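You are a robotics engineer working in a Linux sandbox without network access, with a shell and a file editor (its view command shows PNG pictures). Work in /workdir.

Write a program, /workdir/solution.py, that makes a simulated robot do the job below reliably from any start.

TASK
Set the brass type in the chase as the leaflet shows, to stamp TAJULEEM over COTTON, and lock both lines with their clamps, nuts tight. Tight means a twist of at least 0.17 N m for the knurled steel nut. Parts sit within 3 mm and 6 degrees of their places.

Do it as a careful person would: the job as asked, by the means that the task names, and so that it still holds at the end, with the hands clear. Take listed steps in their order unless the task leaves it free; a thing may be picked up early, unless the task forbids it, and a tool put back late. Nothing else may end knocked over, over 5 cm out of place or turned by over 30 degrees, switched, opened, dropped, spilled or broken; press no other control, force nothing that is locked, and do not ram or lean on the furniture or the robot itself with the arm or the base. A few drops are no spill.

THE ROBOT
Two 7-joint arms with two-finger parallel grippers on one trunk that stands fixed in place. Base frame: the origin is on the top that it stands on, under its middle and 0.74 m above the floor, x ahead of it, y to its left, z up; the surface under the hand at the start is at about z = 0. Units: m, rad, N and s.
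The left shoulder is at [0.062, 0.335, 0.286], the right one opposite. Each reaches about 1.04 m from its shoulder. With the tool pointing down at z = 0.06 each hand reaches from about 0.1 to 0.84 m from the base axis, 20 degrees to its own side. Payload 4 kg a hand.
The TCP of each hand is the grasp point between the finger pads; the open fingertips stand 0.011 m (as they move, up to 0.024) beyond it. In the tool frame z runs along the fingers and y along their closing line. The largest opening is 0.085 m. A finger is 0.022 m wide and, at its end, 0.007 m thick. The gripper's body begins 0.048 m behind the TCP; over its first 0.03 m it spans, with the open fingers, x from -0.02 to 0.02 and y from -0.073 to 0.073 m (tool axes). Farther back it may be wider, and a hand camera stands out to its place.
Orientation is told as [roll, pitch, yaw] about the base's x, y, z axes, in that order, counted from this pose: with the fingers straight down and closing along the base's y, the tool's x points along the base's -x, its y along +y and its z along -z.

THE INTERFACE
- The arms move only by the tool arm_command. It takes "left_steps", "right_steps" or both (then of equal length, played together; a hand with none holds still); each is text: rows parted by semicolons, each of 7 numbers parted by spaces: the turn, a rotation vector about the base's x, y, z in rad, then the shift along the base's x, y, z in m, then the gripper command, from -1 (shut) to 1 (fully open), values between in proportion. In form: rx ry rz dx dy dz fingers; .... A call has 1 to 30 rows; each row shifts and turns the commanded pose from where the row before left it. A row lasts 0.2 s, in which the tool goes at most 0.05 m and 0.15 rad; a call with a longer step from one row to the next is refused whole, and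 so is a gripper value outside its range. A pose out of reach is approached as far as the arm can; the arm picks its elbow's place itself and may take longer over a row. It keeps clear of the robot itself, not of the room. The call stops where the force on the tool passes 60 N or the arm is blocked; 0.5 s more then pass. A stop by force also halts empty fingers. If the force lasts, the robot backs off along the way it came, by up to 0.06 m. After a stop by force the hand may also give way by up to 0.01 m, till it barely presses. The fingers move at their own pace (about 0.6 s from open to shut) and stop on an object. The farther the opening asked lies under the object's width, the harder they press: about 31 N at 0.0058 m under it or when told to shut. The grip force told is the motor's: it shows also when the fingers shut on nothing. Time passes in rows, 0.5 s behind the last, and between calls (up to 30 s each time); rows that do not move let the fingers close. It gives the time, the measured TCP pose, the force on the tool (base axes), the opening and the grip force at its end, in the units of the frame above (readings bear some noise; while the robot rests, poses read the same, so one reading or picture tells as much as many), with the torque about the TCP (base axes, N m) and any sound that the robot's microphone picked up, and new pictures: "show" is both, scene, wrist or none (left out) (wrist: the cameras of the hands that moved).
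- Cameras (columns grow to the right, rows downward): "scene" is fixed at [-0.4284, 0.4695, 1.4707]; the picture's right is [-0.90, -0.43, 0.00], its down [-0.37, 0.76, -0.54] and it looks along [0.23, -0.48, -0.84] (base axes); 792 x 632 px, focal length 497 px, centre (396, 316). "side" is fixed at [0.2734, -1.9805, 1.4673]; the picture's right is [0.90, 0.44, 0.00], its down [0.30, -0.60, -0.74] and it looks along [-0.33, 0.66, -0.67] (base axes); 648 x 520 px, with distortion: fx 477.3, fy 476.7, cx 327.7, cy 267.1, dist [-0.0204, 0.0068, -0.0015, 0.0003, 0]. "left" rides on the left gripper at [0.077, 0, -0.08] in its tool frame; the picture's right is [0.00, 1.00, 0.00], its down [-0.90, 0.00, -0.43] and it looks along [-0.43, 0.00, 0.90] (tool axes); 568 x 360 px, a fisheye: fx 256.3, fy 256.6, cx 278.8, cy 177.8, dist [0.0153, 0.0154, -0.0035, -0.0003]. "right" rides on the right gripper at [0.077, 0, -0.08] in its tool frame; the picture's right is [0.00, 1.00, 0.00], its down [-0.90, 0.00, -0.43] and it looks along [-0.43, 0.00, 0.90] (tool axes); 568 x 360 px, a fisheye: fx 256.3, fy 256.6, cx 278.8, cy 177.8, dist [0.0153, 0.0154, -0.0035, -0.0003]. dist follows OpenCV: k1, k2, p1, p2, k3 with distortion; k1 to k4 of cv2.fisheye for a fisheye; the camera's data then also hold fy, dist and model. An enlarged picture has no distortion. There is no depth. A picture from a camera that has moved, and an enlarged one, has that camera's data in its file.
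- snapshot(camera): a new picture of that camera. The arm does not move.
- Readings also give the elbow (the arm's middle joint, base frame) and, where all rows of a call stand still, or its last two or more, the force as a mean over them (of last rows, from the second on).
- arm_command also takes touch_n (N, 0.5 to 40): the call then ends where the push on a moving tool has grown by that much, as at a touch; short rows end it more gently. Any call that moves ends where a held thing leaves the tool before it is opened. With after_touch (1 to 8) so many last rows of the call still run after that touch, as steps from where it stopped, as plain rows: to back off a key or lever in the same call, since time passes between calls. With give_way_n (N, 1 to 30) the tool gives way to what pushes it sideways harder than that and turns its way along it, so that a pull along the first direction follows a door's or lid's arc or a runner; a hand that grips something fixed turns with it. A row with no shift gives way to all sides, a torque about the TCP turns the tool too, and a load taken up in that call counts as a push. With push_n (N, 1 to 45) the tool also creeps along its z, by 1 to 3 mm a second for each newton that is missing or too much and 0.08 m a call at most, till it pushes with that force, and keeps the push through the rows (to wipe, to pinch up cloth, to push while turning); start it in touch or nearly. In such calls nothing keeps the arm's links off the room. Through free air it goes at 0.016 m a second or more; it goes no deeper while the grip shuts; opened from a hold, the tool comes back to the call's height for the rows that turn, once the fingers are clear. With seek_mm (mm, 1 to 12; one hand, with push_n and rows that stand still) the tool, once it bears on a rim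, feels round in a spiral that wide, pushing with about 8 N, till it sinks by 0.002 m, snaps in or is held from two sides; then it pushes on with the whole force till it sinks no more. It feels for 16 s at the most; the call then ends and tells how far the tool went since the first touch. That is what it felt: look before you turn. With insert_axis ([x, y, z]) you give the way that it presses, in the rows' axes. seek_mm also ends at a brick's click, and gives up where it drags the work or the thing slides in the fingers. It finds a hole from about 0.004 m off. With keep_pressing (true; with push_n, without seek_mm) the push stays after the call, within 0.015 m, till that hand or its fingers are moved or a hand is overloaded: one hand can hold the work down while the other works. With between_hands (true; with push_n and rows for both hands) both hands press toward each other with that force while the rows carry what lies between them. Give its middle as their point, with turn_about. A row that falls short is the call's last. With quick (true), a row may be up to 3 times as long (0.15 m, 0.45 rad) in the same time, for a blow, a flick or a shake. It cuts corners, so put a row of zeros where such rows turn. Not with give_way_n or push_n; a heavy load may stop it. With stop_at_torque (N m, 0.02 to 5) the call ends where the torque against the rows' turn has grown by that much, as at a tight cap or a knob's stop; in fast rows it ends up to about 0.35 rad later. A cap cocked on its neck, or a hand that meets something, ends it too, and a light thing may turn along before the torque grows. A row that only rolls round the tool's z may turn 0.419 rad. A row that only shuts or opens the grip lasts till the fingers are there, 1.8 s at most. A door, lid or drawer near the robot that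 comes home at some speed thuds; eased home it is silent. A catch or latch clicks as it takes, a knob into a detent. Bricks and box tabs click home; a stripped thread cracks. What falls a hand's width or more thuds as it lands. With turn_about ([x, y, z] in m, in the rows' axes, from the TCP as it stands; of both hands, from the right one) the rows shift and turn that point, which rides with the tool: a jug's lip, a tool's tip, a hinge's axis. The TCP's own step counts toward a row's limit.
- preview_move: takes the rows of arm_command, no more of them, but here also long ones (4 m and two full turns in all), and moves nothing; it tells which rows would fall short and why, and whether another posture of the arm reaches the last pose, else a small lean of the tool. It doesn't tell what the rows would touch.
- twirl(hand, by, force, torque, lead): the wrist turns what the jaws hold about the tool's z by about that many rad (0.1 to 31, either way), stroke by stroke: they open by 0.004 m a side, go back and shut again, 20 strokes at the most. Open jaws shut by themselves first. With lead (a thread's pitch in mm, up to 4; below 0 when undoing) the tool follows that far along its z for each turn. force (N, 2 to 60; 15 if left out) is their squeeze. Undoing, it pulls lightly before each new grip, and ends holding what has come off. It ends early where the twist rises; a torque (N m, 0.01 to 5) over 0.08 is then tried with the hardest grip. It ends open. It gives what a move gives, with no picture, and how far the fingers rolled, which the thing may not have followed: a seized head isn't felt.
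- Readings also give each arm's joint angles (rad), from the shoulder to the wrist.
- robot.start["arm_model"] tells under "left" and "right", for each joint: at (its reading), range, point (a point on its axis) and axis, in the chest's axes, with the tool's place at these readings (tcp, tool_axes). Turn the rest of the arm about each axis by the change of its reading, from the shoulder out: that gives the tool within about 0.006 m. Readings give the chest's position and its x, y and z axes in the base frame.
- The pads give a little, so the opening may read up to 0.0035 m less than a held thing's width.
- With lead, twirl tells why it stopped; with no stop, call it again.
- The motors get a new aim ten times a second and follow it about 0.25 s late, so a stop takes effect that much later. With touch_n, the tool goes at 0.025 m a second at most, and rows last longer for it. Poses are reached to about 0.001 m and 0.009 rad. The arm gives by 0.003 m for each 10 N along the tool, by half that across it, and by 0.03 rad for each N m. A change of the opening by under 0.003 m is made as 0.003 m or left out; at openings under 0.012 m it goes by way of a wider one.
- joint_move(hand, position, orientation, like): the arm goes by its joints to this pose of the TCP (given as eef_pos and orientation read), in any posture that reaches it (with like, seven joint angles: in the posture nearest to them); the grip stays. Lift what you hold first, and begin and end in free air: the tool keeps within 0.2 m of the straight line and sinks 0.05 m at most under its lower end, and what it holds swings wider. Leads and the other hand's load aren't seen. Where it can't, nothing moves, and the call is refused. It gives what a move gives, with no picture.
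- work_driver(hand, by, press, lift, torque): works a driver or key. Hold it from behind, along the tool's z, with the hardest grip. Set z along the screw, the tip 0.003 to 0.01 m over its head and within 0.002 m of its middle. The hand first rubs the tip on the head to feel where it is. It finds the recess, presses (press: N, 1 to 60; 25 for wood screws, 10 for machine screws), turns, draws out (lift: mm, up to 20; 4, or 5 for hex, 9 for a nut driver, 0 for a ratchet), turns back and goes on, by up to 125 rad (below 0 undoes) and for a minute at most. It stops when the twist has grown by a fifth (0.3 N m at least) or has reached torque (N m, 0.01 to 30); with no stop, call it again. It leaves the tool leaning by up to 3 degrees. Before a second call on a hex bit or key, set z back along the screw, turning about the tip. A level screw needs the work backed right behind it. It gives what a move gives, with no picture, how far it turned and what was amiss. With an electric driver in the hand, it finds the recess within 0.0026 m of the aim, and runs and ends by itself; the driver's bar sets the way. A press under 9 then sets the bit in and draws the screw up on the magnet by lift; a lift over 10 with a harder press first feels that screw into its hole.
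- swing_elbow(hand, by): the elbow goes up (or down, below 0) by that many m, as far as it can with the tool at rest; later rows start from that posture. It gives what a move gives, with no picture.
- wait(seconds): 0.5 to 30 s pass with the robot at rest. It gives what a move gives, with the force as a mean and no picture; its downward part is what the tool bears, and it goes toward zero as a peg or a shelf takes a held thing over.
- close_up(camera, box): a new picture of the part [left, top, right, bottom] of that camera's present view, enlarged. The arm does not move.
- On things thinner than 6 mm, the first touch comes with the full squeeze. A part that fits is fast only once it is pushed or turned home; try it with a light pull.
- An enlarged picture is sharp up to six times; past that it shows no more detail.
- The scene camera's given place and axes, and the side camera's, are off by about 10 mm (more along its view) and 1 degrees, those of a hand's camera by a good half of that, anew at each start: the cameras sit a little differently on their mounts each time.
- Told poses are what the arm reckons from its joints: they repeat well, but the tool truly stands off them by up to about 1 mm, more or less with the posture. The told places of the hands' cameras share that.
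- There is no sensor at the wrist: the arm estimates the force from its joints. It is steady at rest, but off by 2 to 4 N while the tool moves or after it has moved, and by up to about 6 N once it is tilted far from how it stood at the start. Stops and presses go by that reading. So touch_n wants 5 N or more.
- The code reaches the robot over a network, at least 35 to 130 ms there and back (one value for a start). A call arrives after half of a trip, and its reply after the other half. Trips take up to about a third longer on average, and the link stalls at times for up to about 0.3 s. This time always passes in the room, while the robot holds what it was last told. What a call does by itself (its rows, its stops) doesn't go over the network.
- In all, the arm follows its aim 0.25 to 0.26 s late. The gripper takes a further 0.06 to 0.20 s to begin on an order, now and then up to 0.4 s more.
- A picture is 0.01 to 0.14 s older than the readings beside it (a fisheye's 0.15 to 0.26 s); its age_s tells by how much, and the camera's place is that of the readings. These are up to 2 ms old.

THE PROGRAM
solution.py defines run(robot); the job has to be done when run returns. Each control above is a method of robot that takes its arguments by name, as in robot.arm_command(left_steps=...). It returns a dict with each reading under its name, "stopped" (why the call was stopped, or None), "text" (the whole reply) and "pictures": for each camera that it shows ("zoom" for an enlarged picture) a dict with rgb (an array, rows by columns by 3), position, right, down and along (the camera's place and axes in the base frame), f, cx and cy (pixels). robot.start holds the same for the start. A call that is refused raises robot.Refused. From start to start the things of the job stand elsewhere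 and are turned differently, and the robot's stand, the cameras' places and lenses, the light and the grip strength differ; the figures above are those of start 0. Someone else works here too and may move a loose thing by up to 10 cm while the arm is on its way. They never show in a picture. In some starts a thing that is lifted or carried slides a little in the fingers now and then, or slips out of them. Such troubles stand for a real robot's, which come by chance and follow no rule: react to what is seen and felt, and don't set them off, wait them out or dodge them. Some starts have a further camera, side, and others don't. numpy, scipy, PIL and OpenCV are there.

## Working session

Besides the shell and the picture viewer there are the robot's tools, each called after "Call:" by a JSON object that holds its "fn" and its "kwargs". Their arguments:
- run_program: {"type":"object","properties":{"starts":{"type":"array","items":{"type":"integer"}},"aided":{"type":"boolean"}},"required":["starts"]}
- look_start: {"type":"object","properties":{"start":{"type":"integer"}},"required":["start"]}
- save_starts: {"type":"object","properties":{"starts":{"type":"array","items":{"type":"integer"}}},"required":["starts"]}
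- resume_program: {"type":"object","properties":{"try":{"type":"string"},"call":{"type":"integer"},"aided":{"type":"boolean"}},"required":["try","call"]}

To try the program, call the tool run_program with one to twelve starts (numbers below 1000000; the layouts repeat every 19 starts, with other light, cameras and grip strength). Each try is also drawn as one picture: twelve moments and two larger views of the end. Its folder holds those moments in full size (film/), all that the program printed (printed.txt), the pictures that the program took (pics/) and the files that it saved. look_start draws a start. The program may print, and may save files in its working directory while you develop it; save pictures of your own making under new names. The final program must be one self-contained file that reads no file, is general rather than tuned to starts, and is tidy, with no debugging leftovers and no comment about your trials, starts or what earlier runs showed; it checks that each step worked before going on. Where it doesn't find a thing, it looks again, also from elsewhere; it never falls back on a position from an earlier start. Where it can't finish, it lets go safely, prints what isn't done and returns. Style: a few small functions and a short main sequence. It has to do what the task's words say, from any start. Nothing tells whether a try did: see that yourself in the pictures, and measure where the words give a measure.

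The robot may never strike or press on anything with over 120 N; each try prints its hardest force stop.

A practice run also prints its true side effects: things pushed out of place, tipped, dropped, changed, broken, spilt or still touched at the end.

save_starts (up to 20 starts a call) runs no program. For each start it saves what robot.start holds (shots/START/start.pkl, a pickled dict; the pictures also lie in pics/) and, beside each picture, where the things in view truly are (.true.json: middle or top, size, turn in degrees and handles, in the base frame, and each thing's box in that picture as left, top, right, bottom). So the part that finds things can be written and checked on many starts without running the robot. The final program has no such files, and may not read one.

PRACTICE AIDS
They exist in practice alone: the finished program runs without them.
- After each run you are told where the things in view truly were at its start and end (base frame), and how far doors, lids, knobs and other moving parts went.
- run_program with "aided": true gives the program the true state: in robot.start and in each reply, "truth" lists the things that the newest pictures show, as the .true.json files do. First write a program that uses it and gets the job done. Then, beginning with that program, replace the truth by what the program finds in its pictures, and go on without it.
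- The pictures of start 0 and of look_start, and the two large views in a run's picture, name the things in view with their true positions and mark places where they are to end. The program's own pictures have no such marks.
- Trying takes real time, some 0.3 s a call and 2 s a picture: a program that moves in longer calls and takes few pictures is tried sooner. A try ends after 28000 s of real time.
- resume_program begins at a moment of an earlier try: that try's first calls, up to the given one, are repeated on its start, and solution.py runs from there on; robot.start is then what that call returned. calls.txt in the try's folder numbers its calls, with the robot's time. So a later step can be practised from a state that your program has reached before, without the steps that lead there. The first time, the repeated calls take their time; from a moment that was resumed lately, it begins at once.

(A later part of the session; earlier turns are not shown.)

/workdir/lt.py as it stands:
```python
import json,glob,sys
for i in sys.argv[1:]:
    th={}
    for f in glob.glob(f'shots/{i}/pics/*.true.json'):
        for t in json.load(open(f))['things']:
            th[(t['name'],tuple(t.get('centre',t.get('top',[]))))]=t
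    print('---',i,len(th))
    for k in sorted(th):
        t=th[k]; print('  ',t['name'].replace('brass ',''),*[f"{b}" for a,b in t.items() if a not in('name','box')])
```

Call:
{"fn": "run_program", "kwargs": {"starts": [2], "aided": true}}

```text
start 2: the program ran to its end; ended at 6 s after 11 calls; force stops 0; side effects: none; picture: runs/002_start2/film.png
truly, at the start (base frame, m): brass t letter middle [0.207, -0.195, 0.012], turned -105.0 degrees; brass a letter middle [0.234, -0.091, 0.012], turned -72.0 degrees; brass j letter middle [0.266, 0.024, 0.012], turned -152.0 degrees; brass u letter middle [0.442, -0.275, 0.012], turned 156.0 degrees; brass l letter middle [0.173, 0.164, 0.012], turned 35.0 degrees; brass e letter middle [0.454, 0.011, 0.012], turned 76.0 degrees; brass e letter middle [0.196, 0.046, 0.012], turned 165.0 degrees; brass m letter middle [0.254, 0.218, 0.012], turned 4.0 degrees; blue wedge clamp middle [0.13, 0.244, 0.01], turned -16.0 degrees; blank spacer middle [0.44, 0.185, 0.01], turned -45.0 degrees; brass c letter middle [0.402, 0.503, 0.012], turned -153.0 degrees; brass o letter middle [0.316, -0.195, 0.02], turned 49.0 degrees; brass t letter middle [0.365, 0.385, 0.02], turned 34.0 degrees; brass t letter middle [0.341, -0.145, 0.022], turned 95.0 degrees; brass o letter middle [0.209, 0.004, 0.012], turned 148.0 degrees; brass n letter middle [0.444, -0.044, 0.012], turned 72.0 degrees
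truly, at the end (base frame, m): brass t letter middle [0.207, -0.195, 0.012], turned -105.0 degrees; brass a letter middle [0.234, -0.091, 0.012], turned -72.0 degrees; brass j letter middle [0.266, 0.024, 0.012], turned -152.0 degrees; brass u letter middle [0.442, -0.275, 0.012], turned 156.0 degrees; brass l letter middle [0.173, 0.164, 0.012], turned 35.0 degrees; brass e letter middle [0.454, 0.011, 0.012], turned 76.0 degrees; brass e letter middle [0.196, 0.046, 0.012], turned 165.0 degrees; brass m letter middle [0.254, 0.218, 0.012], turned 4.0 degrees; blue wedge clamp middle [0.13, 0.244, 0.01], turned -16.0 degrees; blank spacer middle [0.44, 0.185, 0.01], turned -45.0 degrees; brass c letter middle [0.402, 0.503, 0.012], turned -153.0 degrees; brass o letter middle [0.316, -0.195, 0.02], turned 49.0 degrees; brass t letter middle [0.365, 0.385, 0.02], turned 34.0 degrees; brass t letter middle [0.341, -0.145, 0.022], turned 95.0 degrees; brass o letter middle [0.209, 0.004, 0.012], turned 148.0 degrees; brass n letter middle [0.444, -0.044, 0.012], turned 72.0 degrees
17, -0.12]
right_grip_width: 0.0851
right_grip_force: 0.1
right_joint angles: [1.063, 0.539, 0.047, 1.477, 0.33, 0.969, 1.946]
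right_elbow: [0.17, -0.1431, 0.6472]
chest position: [0.0, -0.0, 0.2858]
chest axes: [[1.0, 0.0, 0.0], [0.0, 1.0, 0.0], [0.0, 0.0, 1.0]]
taken
1.55 times; it has an f, cx and cy of its own {'position': array([0.3202, 0.1006, 0.2694]), 'right': array([2.8e-03, 1.0e+00, 6.0e-04]), 'down': array([ 0.7026, -0.0024,  0.7116]), 'along': array([ 0.7116, -0.0015, -0.7026]), 'f': 398.3, 'cx': 256.9, 'cy': 331.2, 'age_s': 0.183, 'rgb': (568, 568, 3)}
3.26 times; it has an f, cx and cy of its own {'position': array([0.3202, 0.1006, 0.2695]), 'right': array([2.8e-03, 1.0e+00, 8.0e-04]), 'down': array([ 0.7026, -0.0026,  0.7116]), 'along': array([ 0.7116, -0.0014, -0.7026]), 'f': 836.8, 'cx': 493.3, 'cy': 538.4, 'age_s': 0.187, 'rgb': (568, 568, 3)}
3.11 times; it has an f, cx and cy of its own {'position': array([0.3202, 0.1005, 0.2695]), 'right': array([2.9e-03, 1.0e+00, 9.0e-04]), 'down': array([ 0.7026, -0.0027,  0.7115]), 'along': array([ 0.7115, -0.0014, -0.7027]), 'f': 796.4, 'cx': -4.1, 'cy': 534.0, 'age_s': 0.177, 'rgb': (568, 568, 3)}
3.47 times; it has an f, cx and cy of its own {'position': array([0.3202, 0.1004, 0.2696]), 'right': array([0.0029, 1.    , 0.001 ]), 'down': array([ 0.7027, -0.0027,  0.7115]), 'along': array([ 0.7115, -0.0013, -0.7027]), 'f': 889.6, 'cx': 493.0, 'cy': 275.3, 'age_s': 0.158, 'rgb': (568, 568, 3)}
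3.31 times; it has an f, cx and cy of its own {'position': array([0.3203, 0.1004, 0.2696]), 'right': array([0.003 , 1.    , 0.0011]), 'down': array([ 0.7027, -0.0028,  0.7115]), 'along': array([ 0.7115, -0.0013, -0.7027]), 'f': 849.1, 'cx': -4.3, 'cy': 275.3, 'age_s': 0.171, 'rgb': (568, 568, 3)}
t: 5.9
left_eef_pos: [0.3501, 0.4995, 0.3003]
left_orientation: [0.0, -0.002, 0.002]
left_contact_force: [1.5, 1.3, 0.0]
left_wrist_torque: [-0.13, 0.13, 0.11]
left_grip_width: 0.0851
left_grip_force: 0.1
left_joint angles: [0.396, 0.108, 1.04, 1.819, -0.099, 1.269, -2.471]
left_elbow: [0.1099, 0.318, 0.704]
right_eef_pos: [0.38, 0.1002, 0.1196]
right_orientation: [-0.002, -0.002, 0.0]
right_contact_force: [1.9, 0.3, -1.0]
right_wrist_torque: [-0.03, 0.29, -0.2]
right_grip_width: 0.0851
right_grip_force: 0.1
right_joint angles: [0.857, 0.719, -0.127, 1.447, 0.103, 0.983, 2.133]
right_elbow: [0.245, -0.124, 0.6031]
chest position: [0.0, -0.0, 0.2858]
chest axes: [[1.0, 0.0, 0.0], [0.0, 1.0, 0.0], [0.0, 0.0, 1.0]]
taken
```

```bash
cd /workdir; ls runs/002_start2 runs/002_start2/*; cat runs/002_start2/calls.txt
```

```text
runs/002_start2/calls.txt
runs/002_start2/film.png
runs/002_start2/printed.txt
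runs/002_start2/solution.py

runs/002_start2:
calls.txt
film
film.png
pics
printed.txt
solution.py

runs/002_start2/film:
00_0s.png
01_0s.png
02_0s.png
03_6s.png
04_6s.png
05_6s.png
06_6s.png
07_6s.png
08_6s.png
09_6s.png
10_6s.png
11_6s.png

runs/002_start2/pics:
000_left.json
000_left.png
000_right.json
000_right.png
000_scene.json
000_scene.png
000_side.json
000_side.png
003_right.json
003_right.png
004_zoom.json
004_zoom.png
005_zoom.json
005_zoom.png
006_zoom.json
006_zoom.png
007_zoom.json
007_zoom.png
008_zoom.json
008_zoom.png
011_right.json
011_right.png
012_zoom.json
012_zoom.png
1 2.0 s joint_move
2 4.0 s joint_move
3 4.1 s snapshot
4 4.2 s close_up
5 4.3 s close_up
6 4.3 s close_up
7 4.4 s close_up
8 4.5 s close_up
9 5.9 s joint_move
10 6.0 s snapshot
11 6.1 s close_up
```

View /workdir/runs/002_start2/film.png

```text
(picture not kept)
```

```bash
cd /workdir; python3 -c "
import cv2,numpy as np
d='runs/002_start2/pics/'
a=[cv2.imread(d+f'{i:03d}_zoom.png')[::-1,::-1] for i in (4,5,6,7,8,12)]
cv2.imwrite('m1.png',np.vstack([np.hstack(a[:3]),np.hstack(a[3:])]))
"
```

```text
(no output)
```

View /workdir/m1.png

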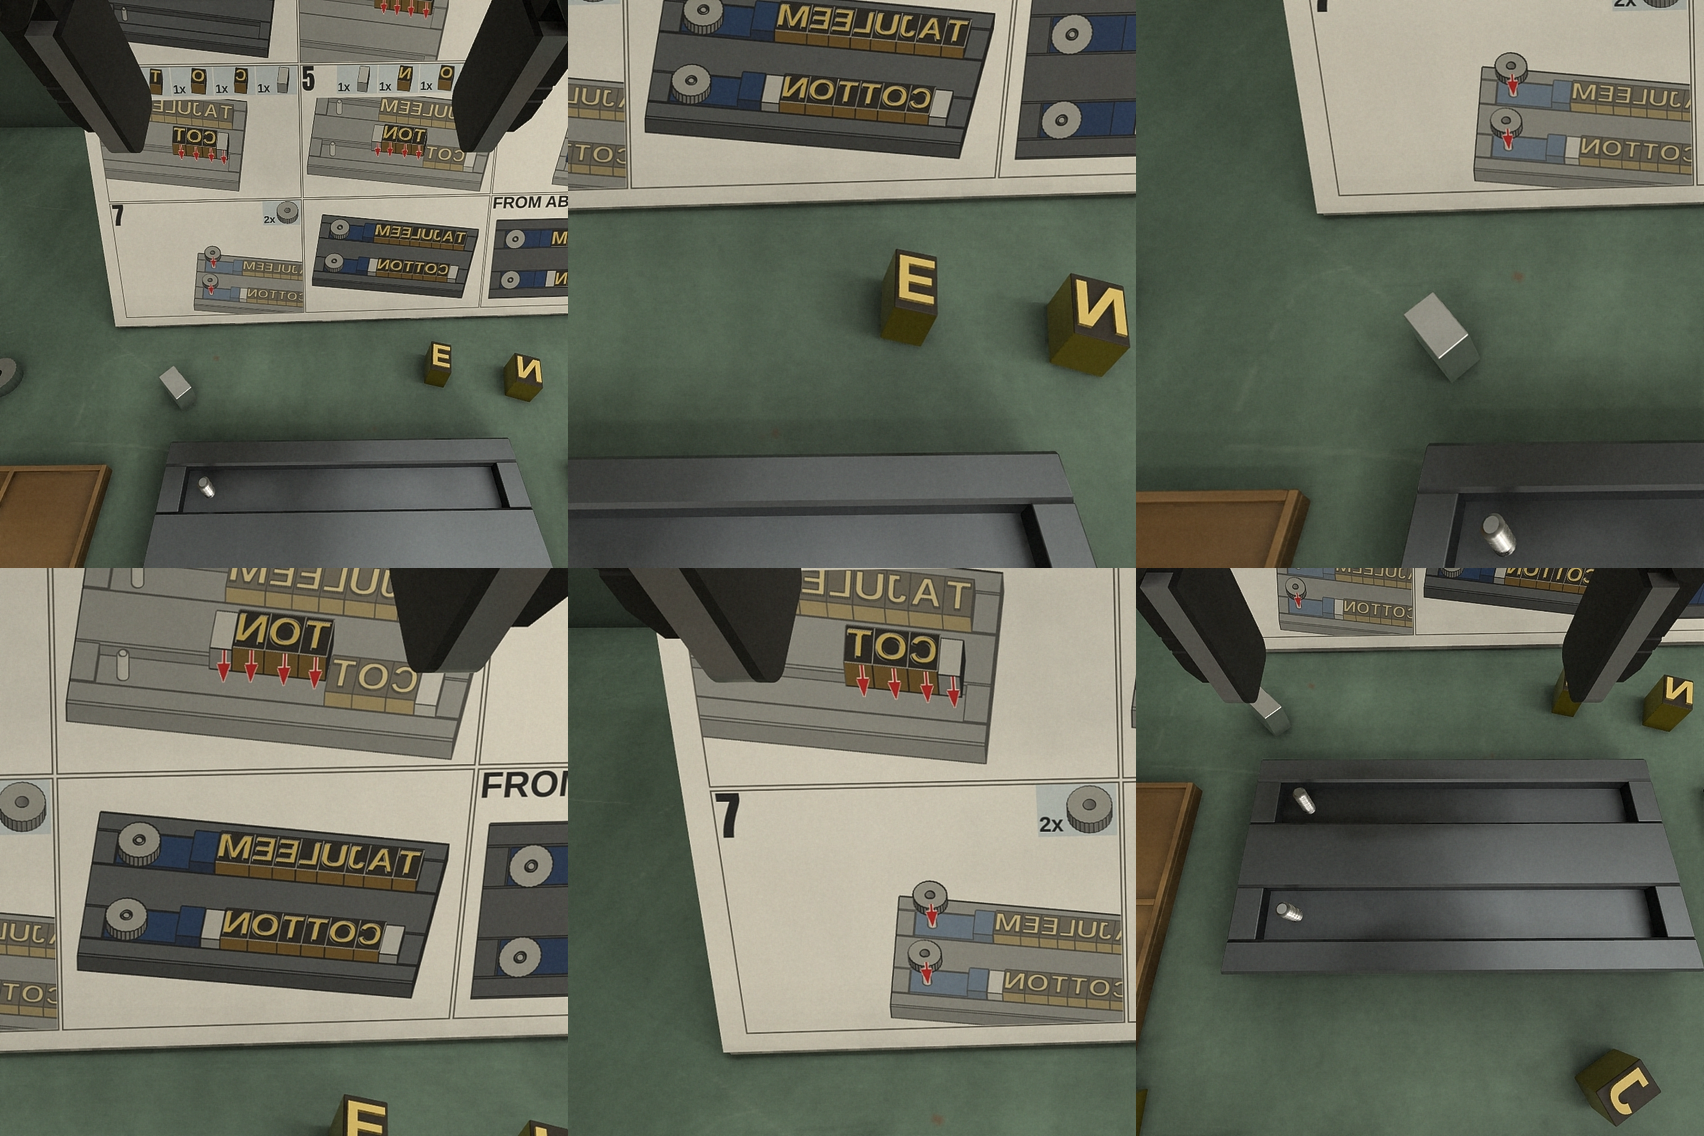

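```bash
cd /workdir; python3 lt.py 5 6 7 8 9 | awk '/---/ || $0 !~ / 0 \[0.0, 0.0(23|2|19)\]/'; python3 -c "
import pickle,cv2,numpy as np
ims=[]
for i in (1,3,7,8,9,6):
    s=pickle.load(open(f'shots/{i}/start.pkl','rb'))
    print(i,s['left_orientation'],s['right_orientation'],s['left_joint angles'],s['right_joint angles'])
    ims.append(s['pictures']['scene']['rgb'])
cv2.imwrite('m1.png',np.vstack([np.hstack(ims[:2]),np.hstack(ims[2:4]),np.hstack(ims[4:])])[:,:,::-1])
"
```

```text
--- 5 16
   m letter [0.306, 0.289, 0.02] [0.02, 0.021, 0.023] 176.0 0 [0.008, 0.031]
--- 6 16
   o letter [0.247, 0.408, 0.009] [0.017, 0.021, 0.023] 171.0 90 [0.0, 0.017]
   o letter [0.341, -0.086, 0.022] [0.017, 0.021, 0.023] 118.0 12 [0.008, 0.036]
--- 7 16
   c letter [0.422, 0.608, 0.007] [0.015, 0.021, 0.023] 132.0 90 [0.0, 0.015]
   e letter [0.401, 0.011, 0.007] [0.013, 0.021, 0.023] 129.0 90 [0.0, 0.013]
   t letter [0.364, 0.164, 0.02] [0.014, 0.021, 0.023] 140.0 0 [0.008, 0.031]
--- 8 16
--- 9 16
   o letter [0.424, -0.29, 0.009] [0.017, 0.021, 0.023] 133.0 90 [0.0, 0.017]
1 [-0.002, 0.0, 0.002] [-0.002, -0.002, 0.002] [0.433, 0.22, -0.314, 1.508, 0.066, 1.424, 2.391] [0.799, 0.41, 1.203, 1.67, -0.393, 1.332, -2.672]
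3 [0.0, 0.0, 0.0] [0.0, 0.0, 0.0] [0.408, 0.651, -0.295, 0.937, 0.178, 1.574, 2.498] [1.946, -0.567, 1.161, 1.803, 0.515, 1.587, 2.297]
7 [-0.002, -0.002, -0.002] [0.002, 0.0, 0.0] [0.068, 0.194, 0.571, 1.7, -0.11, 1.279, -2.615] [0.885, 0.422, 0.035, 1.274, -0.014, 1.445, 2.29]
8 [0.0, 0.0, 0.0] [0.002, 0.005, -0.002] [-0.063, 0.314, -0.627, 1.649, 0.192, 1.241, 2.538] [-0.349, 0.632, -0.935, 1.421, 0.504, 1.346, 2.534]
9 [0.0, 0.0, 0.0] [0.002, 0.002, 0.0] [-0.15, 0.318, 0.508, 1.546, -0.157, 1.318, -2.464] [0.916, 0.428, 0.073, 1.196, -0.033, 1.52, 2.293]
6 [0.0, 0.0, 0.0] [-0.001, 0.0, 0.0] [0.518, 0.166, 0.988, 1.794, -0.145, 1.26, -2.635] [0.92, 0.473, 0.017, 1.107, -0.009, 1.562, 2.238]
```

View /workdir/m1.png

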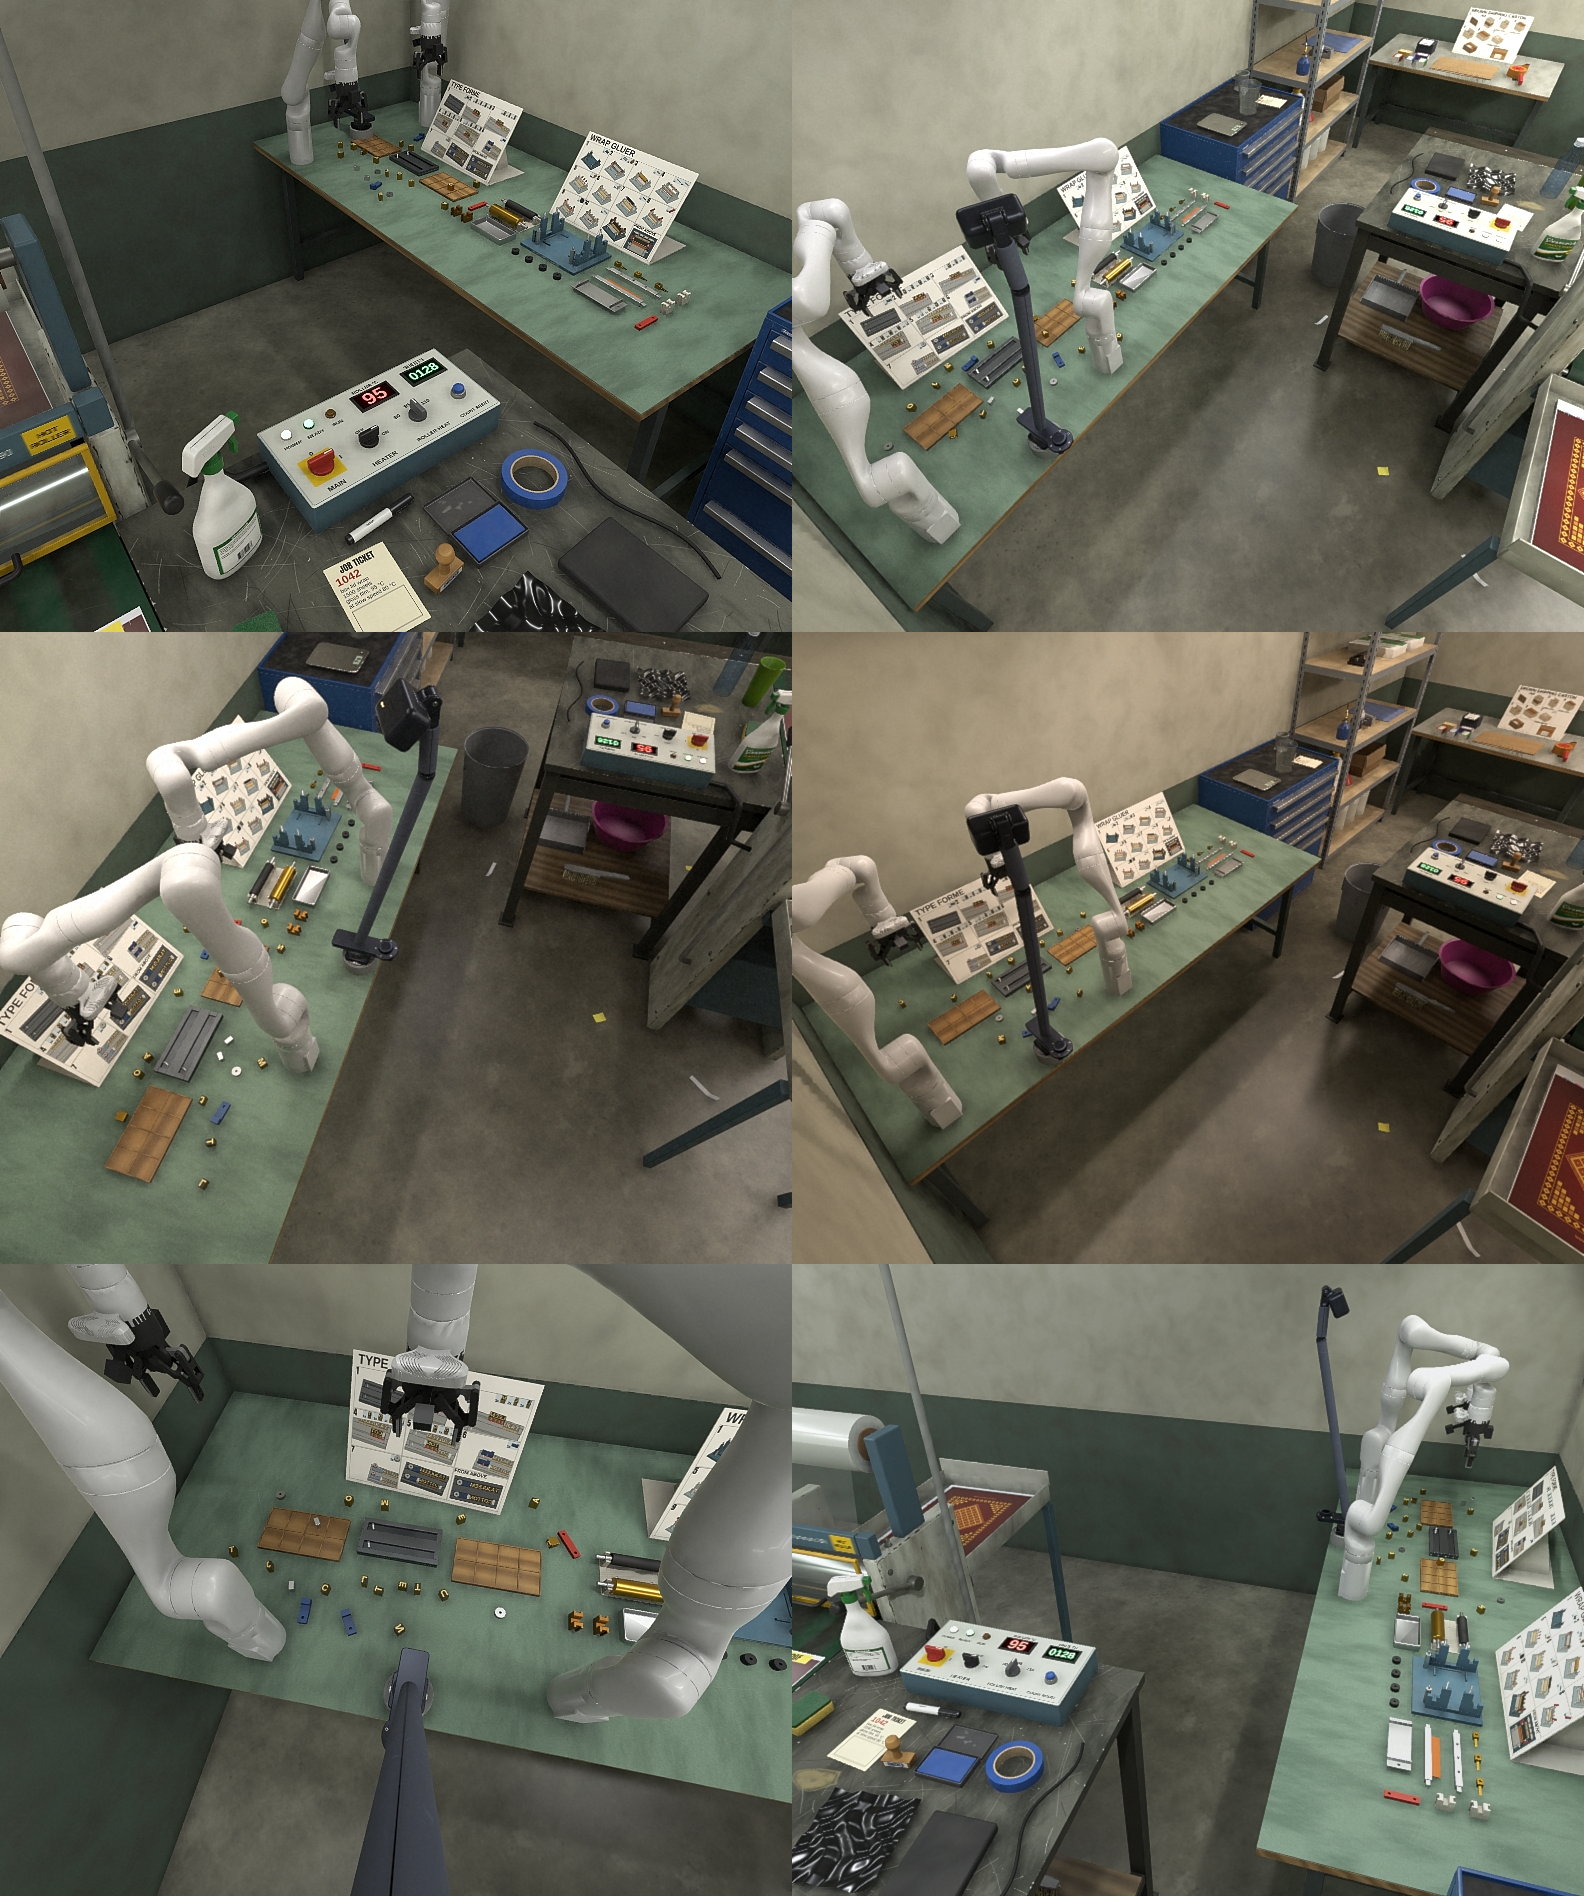

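```bash
cd /workdir; cat > solution.py <<'E'
import numpy as np, cv2, pickle
from scipy.spatial.transform import Rotation as Rot
R0=np.diag([-1.,1,-1])
log=[]
def shot(robot,h,box=None,tag=''):
    r=robot.close_up(camera=h,box=box) if box else robot.snapshot(camera=h)
    p=r['pictures']['zoom' if box else h]
    log.append((tag,p))
def look(robot,h,target,yaw,dist,tilt=0.0):
    # camera axis tilted by `tilt` from the vertical
    R=Rot.from_euler('xyz',[0,0.4445-tilt,yaw]).as_matrix()@R0
    cam=np.array(target)-dist*(R@[-0.43,0,0.903])
    pos=cam-R@[0.077,0,-0.08]
    r=robot.joint_move(hand=h,position=list(pos),orientation=[0,0.4445-tilt,yaw])
    print(np.round(pos,3),r['stopped'],r[h+'_eef_pos'],r[h+'_orientation'],r[h+'_joint angles'])
    robot.wait(seconds=0.5)
def run(robot):
    r=robot.start
    r=robot.joint_move(hand='left',position=[0.35,0.55,0.3],orientation=[0,0,0])
    h='right'
    look(robot,h,[0.63,0.1,0.12],0,0.38,0.75)
    shot(robot,h,[180,80,380,280],'leaf')
    shot(robot,h,[200,150,300,250],'leaf')
    shot(robot,h,[270,150,370,250],'leaf')
    shot(robot,h,[200,90,300,190],'leaf')
    for yaw,tilt,d in((0,0,0.25),(1.57,0.7,0.25),(-1.57,0.7,0.25),(0,0.9,0.27)):
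        look(robot,h,[0.345,0.07,0.01],yaw,d,tilt)
        shot(robot,h,[160,60,400,300],'chase')
    for yaw,tilt,d in((0,0,0.2),(0,0.9,0.25)):
        look(robot,h,[0.34,0.15,0.01],yaw,d,tilt)
        shot(robot,h,[230,130,330,230],'stud')
    for yaw,tilt,d in((0,0,0.2),(0,0.9,0.25),(1.5,0.9,0.25)):
        look(robot,h,[0.266,0.024,0.01],yaw,d,tilt)
        shot(robot,h,[235,135,325,225],'J')
    robot.joint_move(hand='right',position=[0.35,-0.3,0.3],orientation=[0,0,0])
    h='left'
    for yaw,tilt,d in((0,0,0.2),(-1.85,0.9,0.25),(-3,0.9,0.25)):
        try:
            look(robot,h,[0.13,0.244,0.01] if tilt else [0.14,0.23,0.01],yaw if tilt else 1.3,d,tilt)
            shot(robot,h,[230,130,330,230],'clamp')
        except robot.Refused as e: print(e)
    for yaw,tilt,d in((0,0,0.2),(0,0.9,0.25)):
        look(robot,h,[0.44,0.29,0.01],yaw,d,tilt)
        shot(robot,h,[230,130,330,230],'nut')
    pickle.dump(log,open('log.pkl','wb'))
E
```

```text
(no output)
```

Call:
{"fn": "run_program", "kwargs": {"starts": [2], "aided": true}}

```text
start 2: the program crashed; ended at 78 s after 44 calls; force stops 0; side effects: none; picture: runs/003_start2/film.png
truly, at the start (base frame, m): brass t letter middle [0.207, -0.195, 0.012], turned -105.0 degrees; brass a letter middle [0.234, -0.091, 0.012], turned -72.0 degrees; brass j letter middle [0.266, 0.024, 0.012], turned -152.0 degrees; brass u letter middle [0.442, -0.275, 0.012], turned 156.0 degrees; brass l letter middle [0.173, 0.164, 0.012], turned 35.0 degrees; brass e letter middle [0.454, 0.011, 0.012], turned 76.0 degrees; brass e letter middle [0.196, 0.046, 0.012], turned 165.0 degrees; brass m letter middle [0.254, 0.218, 0.012], turned 4.0 degrees; blue wedge clamp middle [0.13, 0.244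, 0.01], turned -16.0 degrees; blank spacer middle [0.44, 0.185, 0.01], turned -45.0 degrees; brass c letter middle [0.402, 0.503, 0.012], turned -153.0 degrees; brass o letter middle [0.316, -0.195, 0.02], turned 49.0 degrees; brass t letter middle [0.365, 0.385, 0.02], turned 34.0 degrees; brass t letter middle [0.341, -0.145, 0.022], turned 95.0 degrees; brass o letter middle [0.209, 0.004, 0.012], turned 148.0 degrees; brass n letter middle [0.444, -0.044, 0.012], turned 72.0 degrees
truly, at the end (base frame, m): brass t letter middle [0.207, -0.195, 0.012], turned -105.0 degrees; brass a letter middle [0.234, -0.091, 0.012], turned -72.0 degrees; brass j letter middle [0.266, 0.024, 0.012], turned -152.0 degrees; brass u letter middle [0.442, -0.275, 0.012], turned 156.0 degrees; brass l letter middle [0.173, 0.164, 0.012], turned 35.0 degrees; brass e letter middle [0.454, 0.011, 0.012], turned 76.0 degrees; brass e letter middle [0.196, 0.046, 0.012], turned 165.0 degrees; brass m letter middle [0.254, 0.218, 0.012], turned 4.0 degrees; blue wedge clamp middle [0.13, 0.244, 0.01], turned -16.0 degrees; blank spacer middle [0.44, 0.185, 0.01], turned -45.0 degrees; brass c letter middle [0.402, 0.503, 0.012], turned -153.0 degrees; brass o letter middle [0.316, -0.195, 0.02], turned 49.0 degrees; brass t letter middle [0.365, 0.385, 0.02], turned 34.0 degrees; brass t letter middle [0.341, -0.145, 0.022], turned 95.0 degrees; brass o letter middle [0.209, 0.004, 0.012], turned 148.0 degrees; brass n letter middle [0.444, -0.044, 0.012], turned 72.0 degrees
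[0.468 0.1   0.345] None [0.4684, 0.1, 0.3451] [0.003, -0.303, -0.002] [0.941, 0.546, 0.012, 1.04, 0.239, 1.374, 2.183]
[0.38  0.07  0.155] None [0.3802, 0.0694, 0.154] [0.002, 0.443, 0.0] [0.592, 0.874, -0.276, 1.134, -0.106, 1.466, 2.365]
[0.345 0.004 0.143] None [0.3445, 0.0035, 0.1433] [-0.002, -0.253, 1.574] [1.41, 0.55, 0.969, 2.002, -0.908, 0.89, -1.489]
[0.345 0.136 0.143] None [0.3447, 0.1359, 0.1434] [-0.003, -0.253, -1.574] [0.874, 0.925, -0.49, 1.061, 0.468, 1.492, 0.23]
[0.238 0.07  0.14 ] None [0.2381, 0.0698, 0.1402] [0.007, -0.457, -0.004] [1.372, 0.494, -0.126, 1.946, 0.747, 0.808, 1.101]
[0.375 0.15  0.105] None [0.3756, 0.1502, 0.104] [0.0, 0.442, 0.003] [0.648, 1.096, -0.483, 0.883, 0.073, 1.491, 2.185]
[0.248 0.15  0.127] None [0.2486, 0.1496, 0.1275] [0.003, -0.459, 0.0] [1.576, 0.648, 0.18, 1.688, 0.489, 0.808, 1.365]
[0.301 0.024 0.105] None [0.3009, 0.0239, 0.1046] [-0.004, 0.445, 0.0] [0.562, 0.773, -0.323, 1.562, -0.11, 1.145, 2.37]
[0.174 0.024 0.127] None [0.174, 0.0241, 0.1275] [-0.005, -0.456, 0.0] [1.787, 0.445, 0.208, 2.108, 0.585, 0.703, 1.072]
[ 0.26  -0.067  0.127] None [0.2593, -0.0675, 0.1275] [0.003, -0.457, 1.496] [0.473, 0.253, -0.129, 2.48, 1.909, -0.344, 2.066]
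it found no way there; nothing moved
it found no way there; nothing moved
[0.221 0.257 0.127] None [0.2207, 0.257, 0.1273] [0.0, -0.455, -3.0] [-0.408, 0.483, -0.77, 2.257, 0.14, 0.942, -0.618]
[0.475 0.29  0.105] None [0.4751, 0.2899, 0.1045] [-0.002, 0.447, 0.002] [0.552, 0.965, 0.929, 1.456, -0.6, 1.529, -2.674]
Traceback (most recent call last):
  File "solution.py", line 43, in run
    look(robot,h,[0.44,0.29,0.01],yaw,d,tilt)
    ~~~~^^^^^^^^^^^^^^^^^^^^^^^^^^^^^^^^^^^^^
  File "solution.py", line 14, in look
    r=robot.joint_move(hand=h,position=list(pos),orientation=[0,0.4445-tilt,yaw])
Refused: it found no way there; nothing moved
```

```bash
cd /workdir; cat > mont.py <<'E'
import cv2,numpy as np,sys,glob
def mont(ims,n,out,size=None):
    if size: ims=[cv2.resize(i,size,interpolation=cv2.INTER_AREA) for i in ims]
    h=max(i.shape[0] for i in ims); w=max(i.shape[1] for i in ims)
    ims=[cv2.copyMakeBorder(i,0,h-i.shape[0],0,w-i.shape[1],cv2.BORDER_CONSTANT) for i in ims]
    while len(ims)%n: ims.append(np.zeros_like(ims[0]))
    cv2.imwrite(out,np.vstack([np.hstack(ims[i:i+n]) for i in range(0,len(ims),n)]))
E
python3 -c "
from mont import *
f=sorted(glob.glob('runs/003_start2/pics/*zoom.png')); print(f)
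a=[cv2.imread(x)[::-1,::-1] for x in f]
mont(a[:6],3,'m1.png'); mont(a[6:],3,'m2.png')
"
```

```text
['runs/003_start2/pics/004_zoom.png', 'runs/003_start2/pics/005_zoom.png', 'runs/003_start2/pics/006_zoom.png', 'runs/003_start2/pics/007_zoom.png', 'runs/003_start2/pics/011_zoom.png', 'runs/003_start2/pics/015_zoom.png', 'runs/003_start2/pics/019_zoom.png', 'runs/003_start2/pics/023_zoom.png', 'runs/003_start2/pics/027_zoom.png', 'runs/003_start2/pics/030_zoom.png', 'runs/003_start2/pics/034_zoom.png', 'runs/003_start2/pics/038_zoom.png', 'runs/003_start2/pics/042_zoom.png', 'runs/003_start2/pics/050_zoom.png', 'runs/003_start2/pics/054_zoom.png']
```

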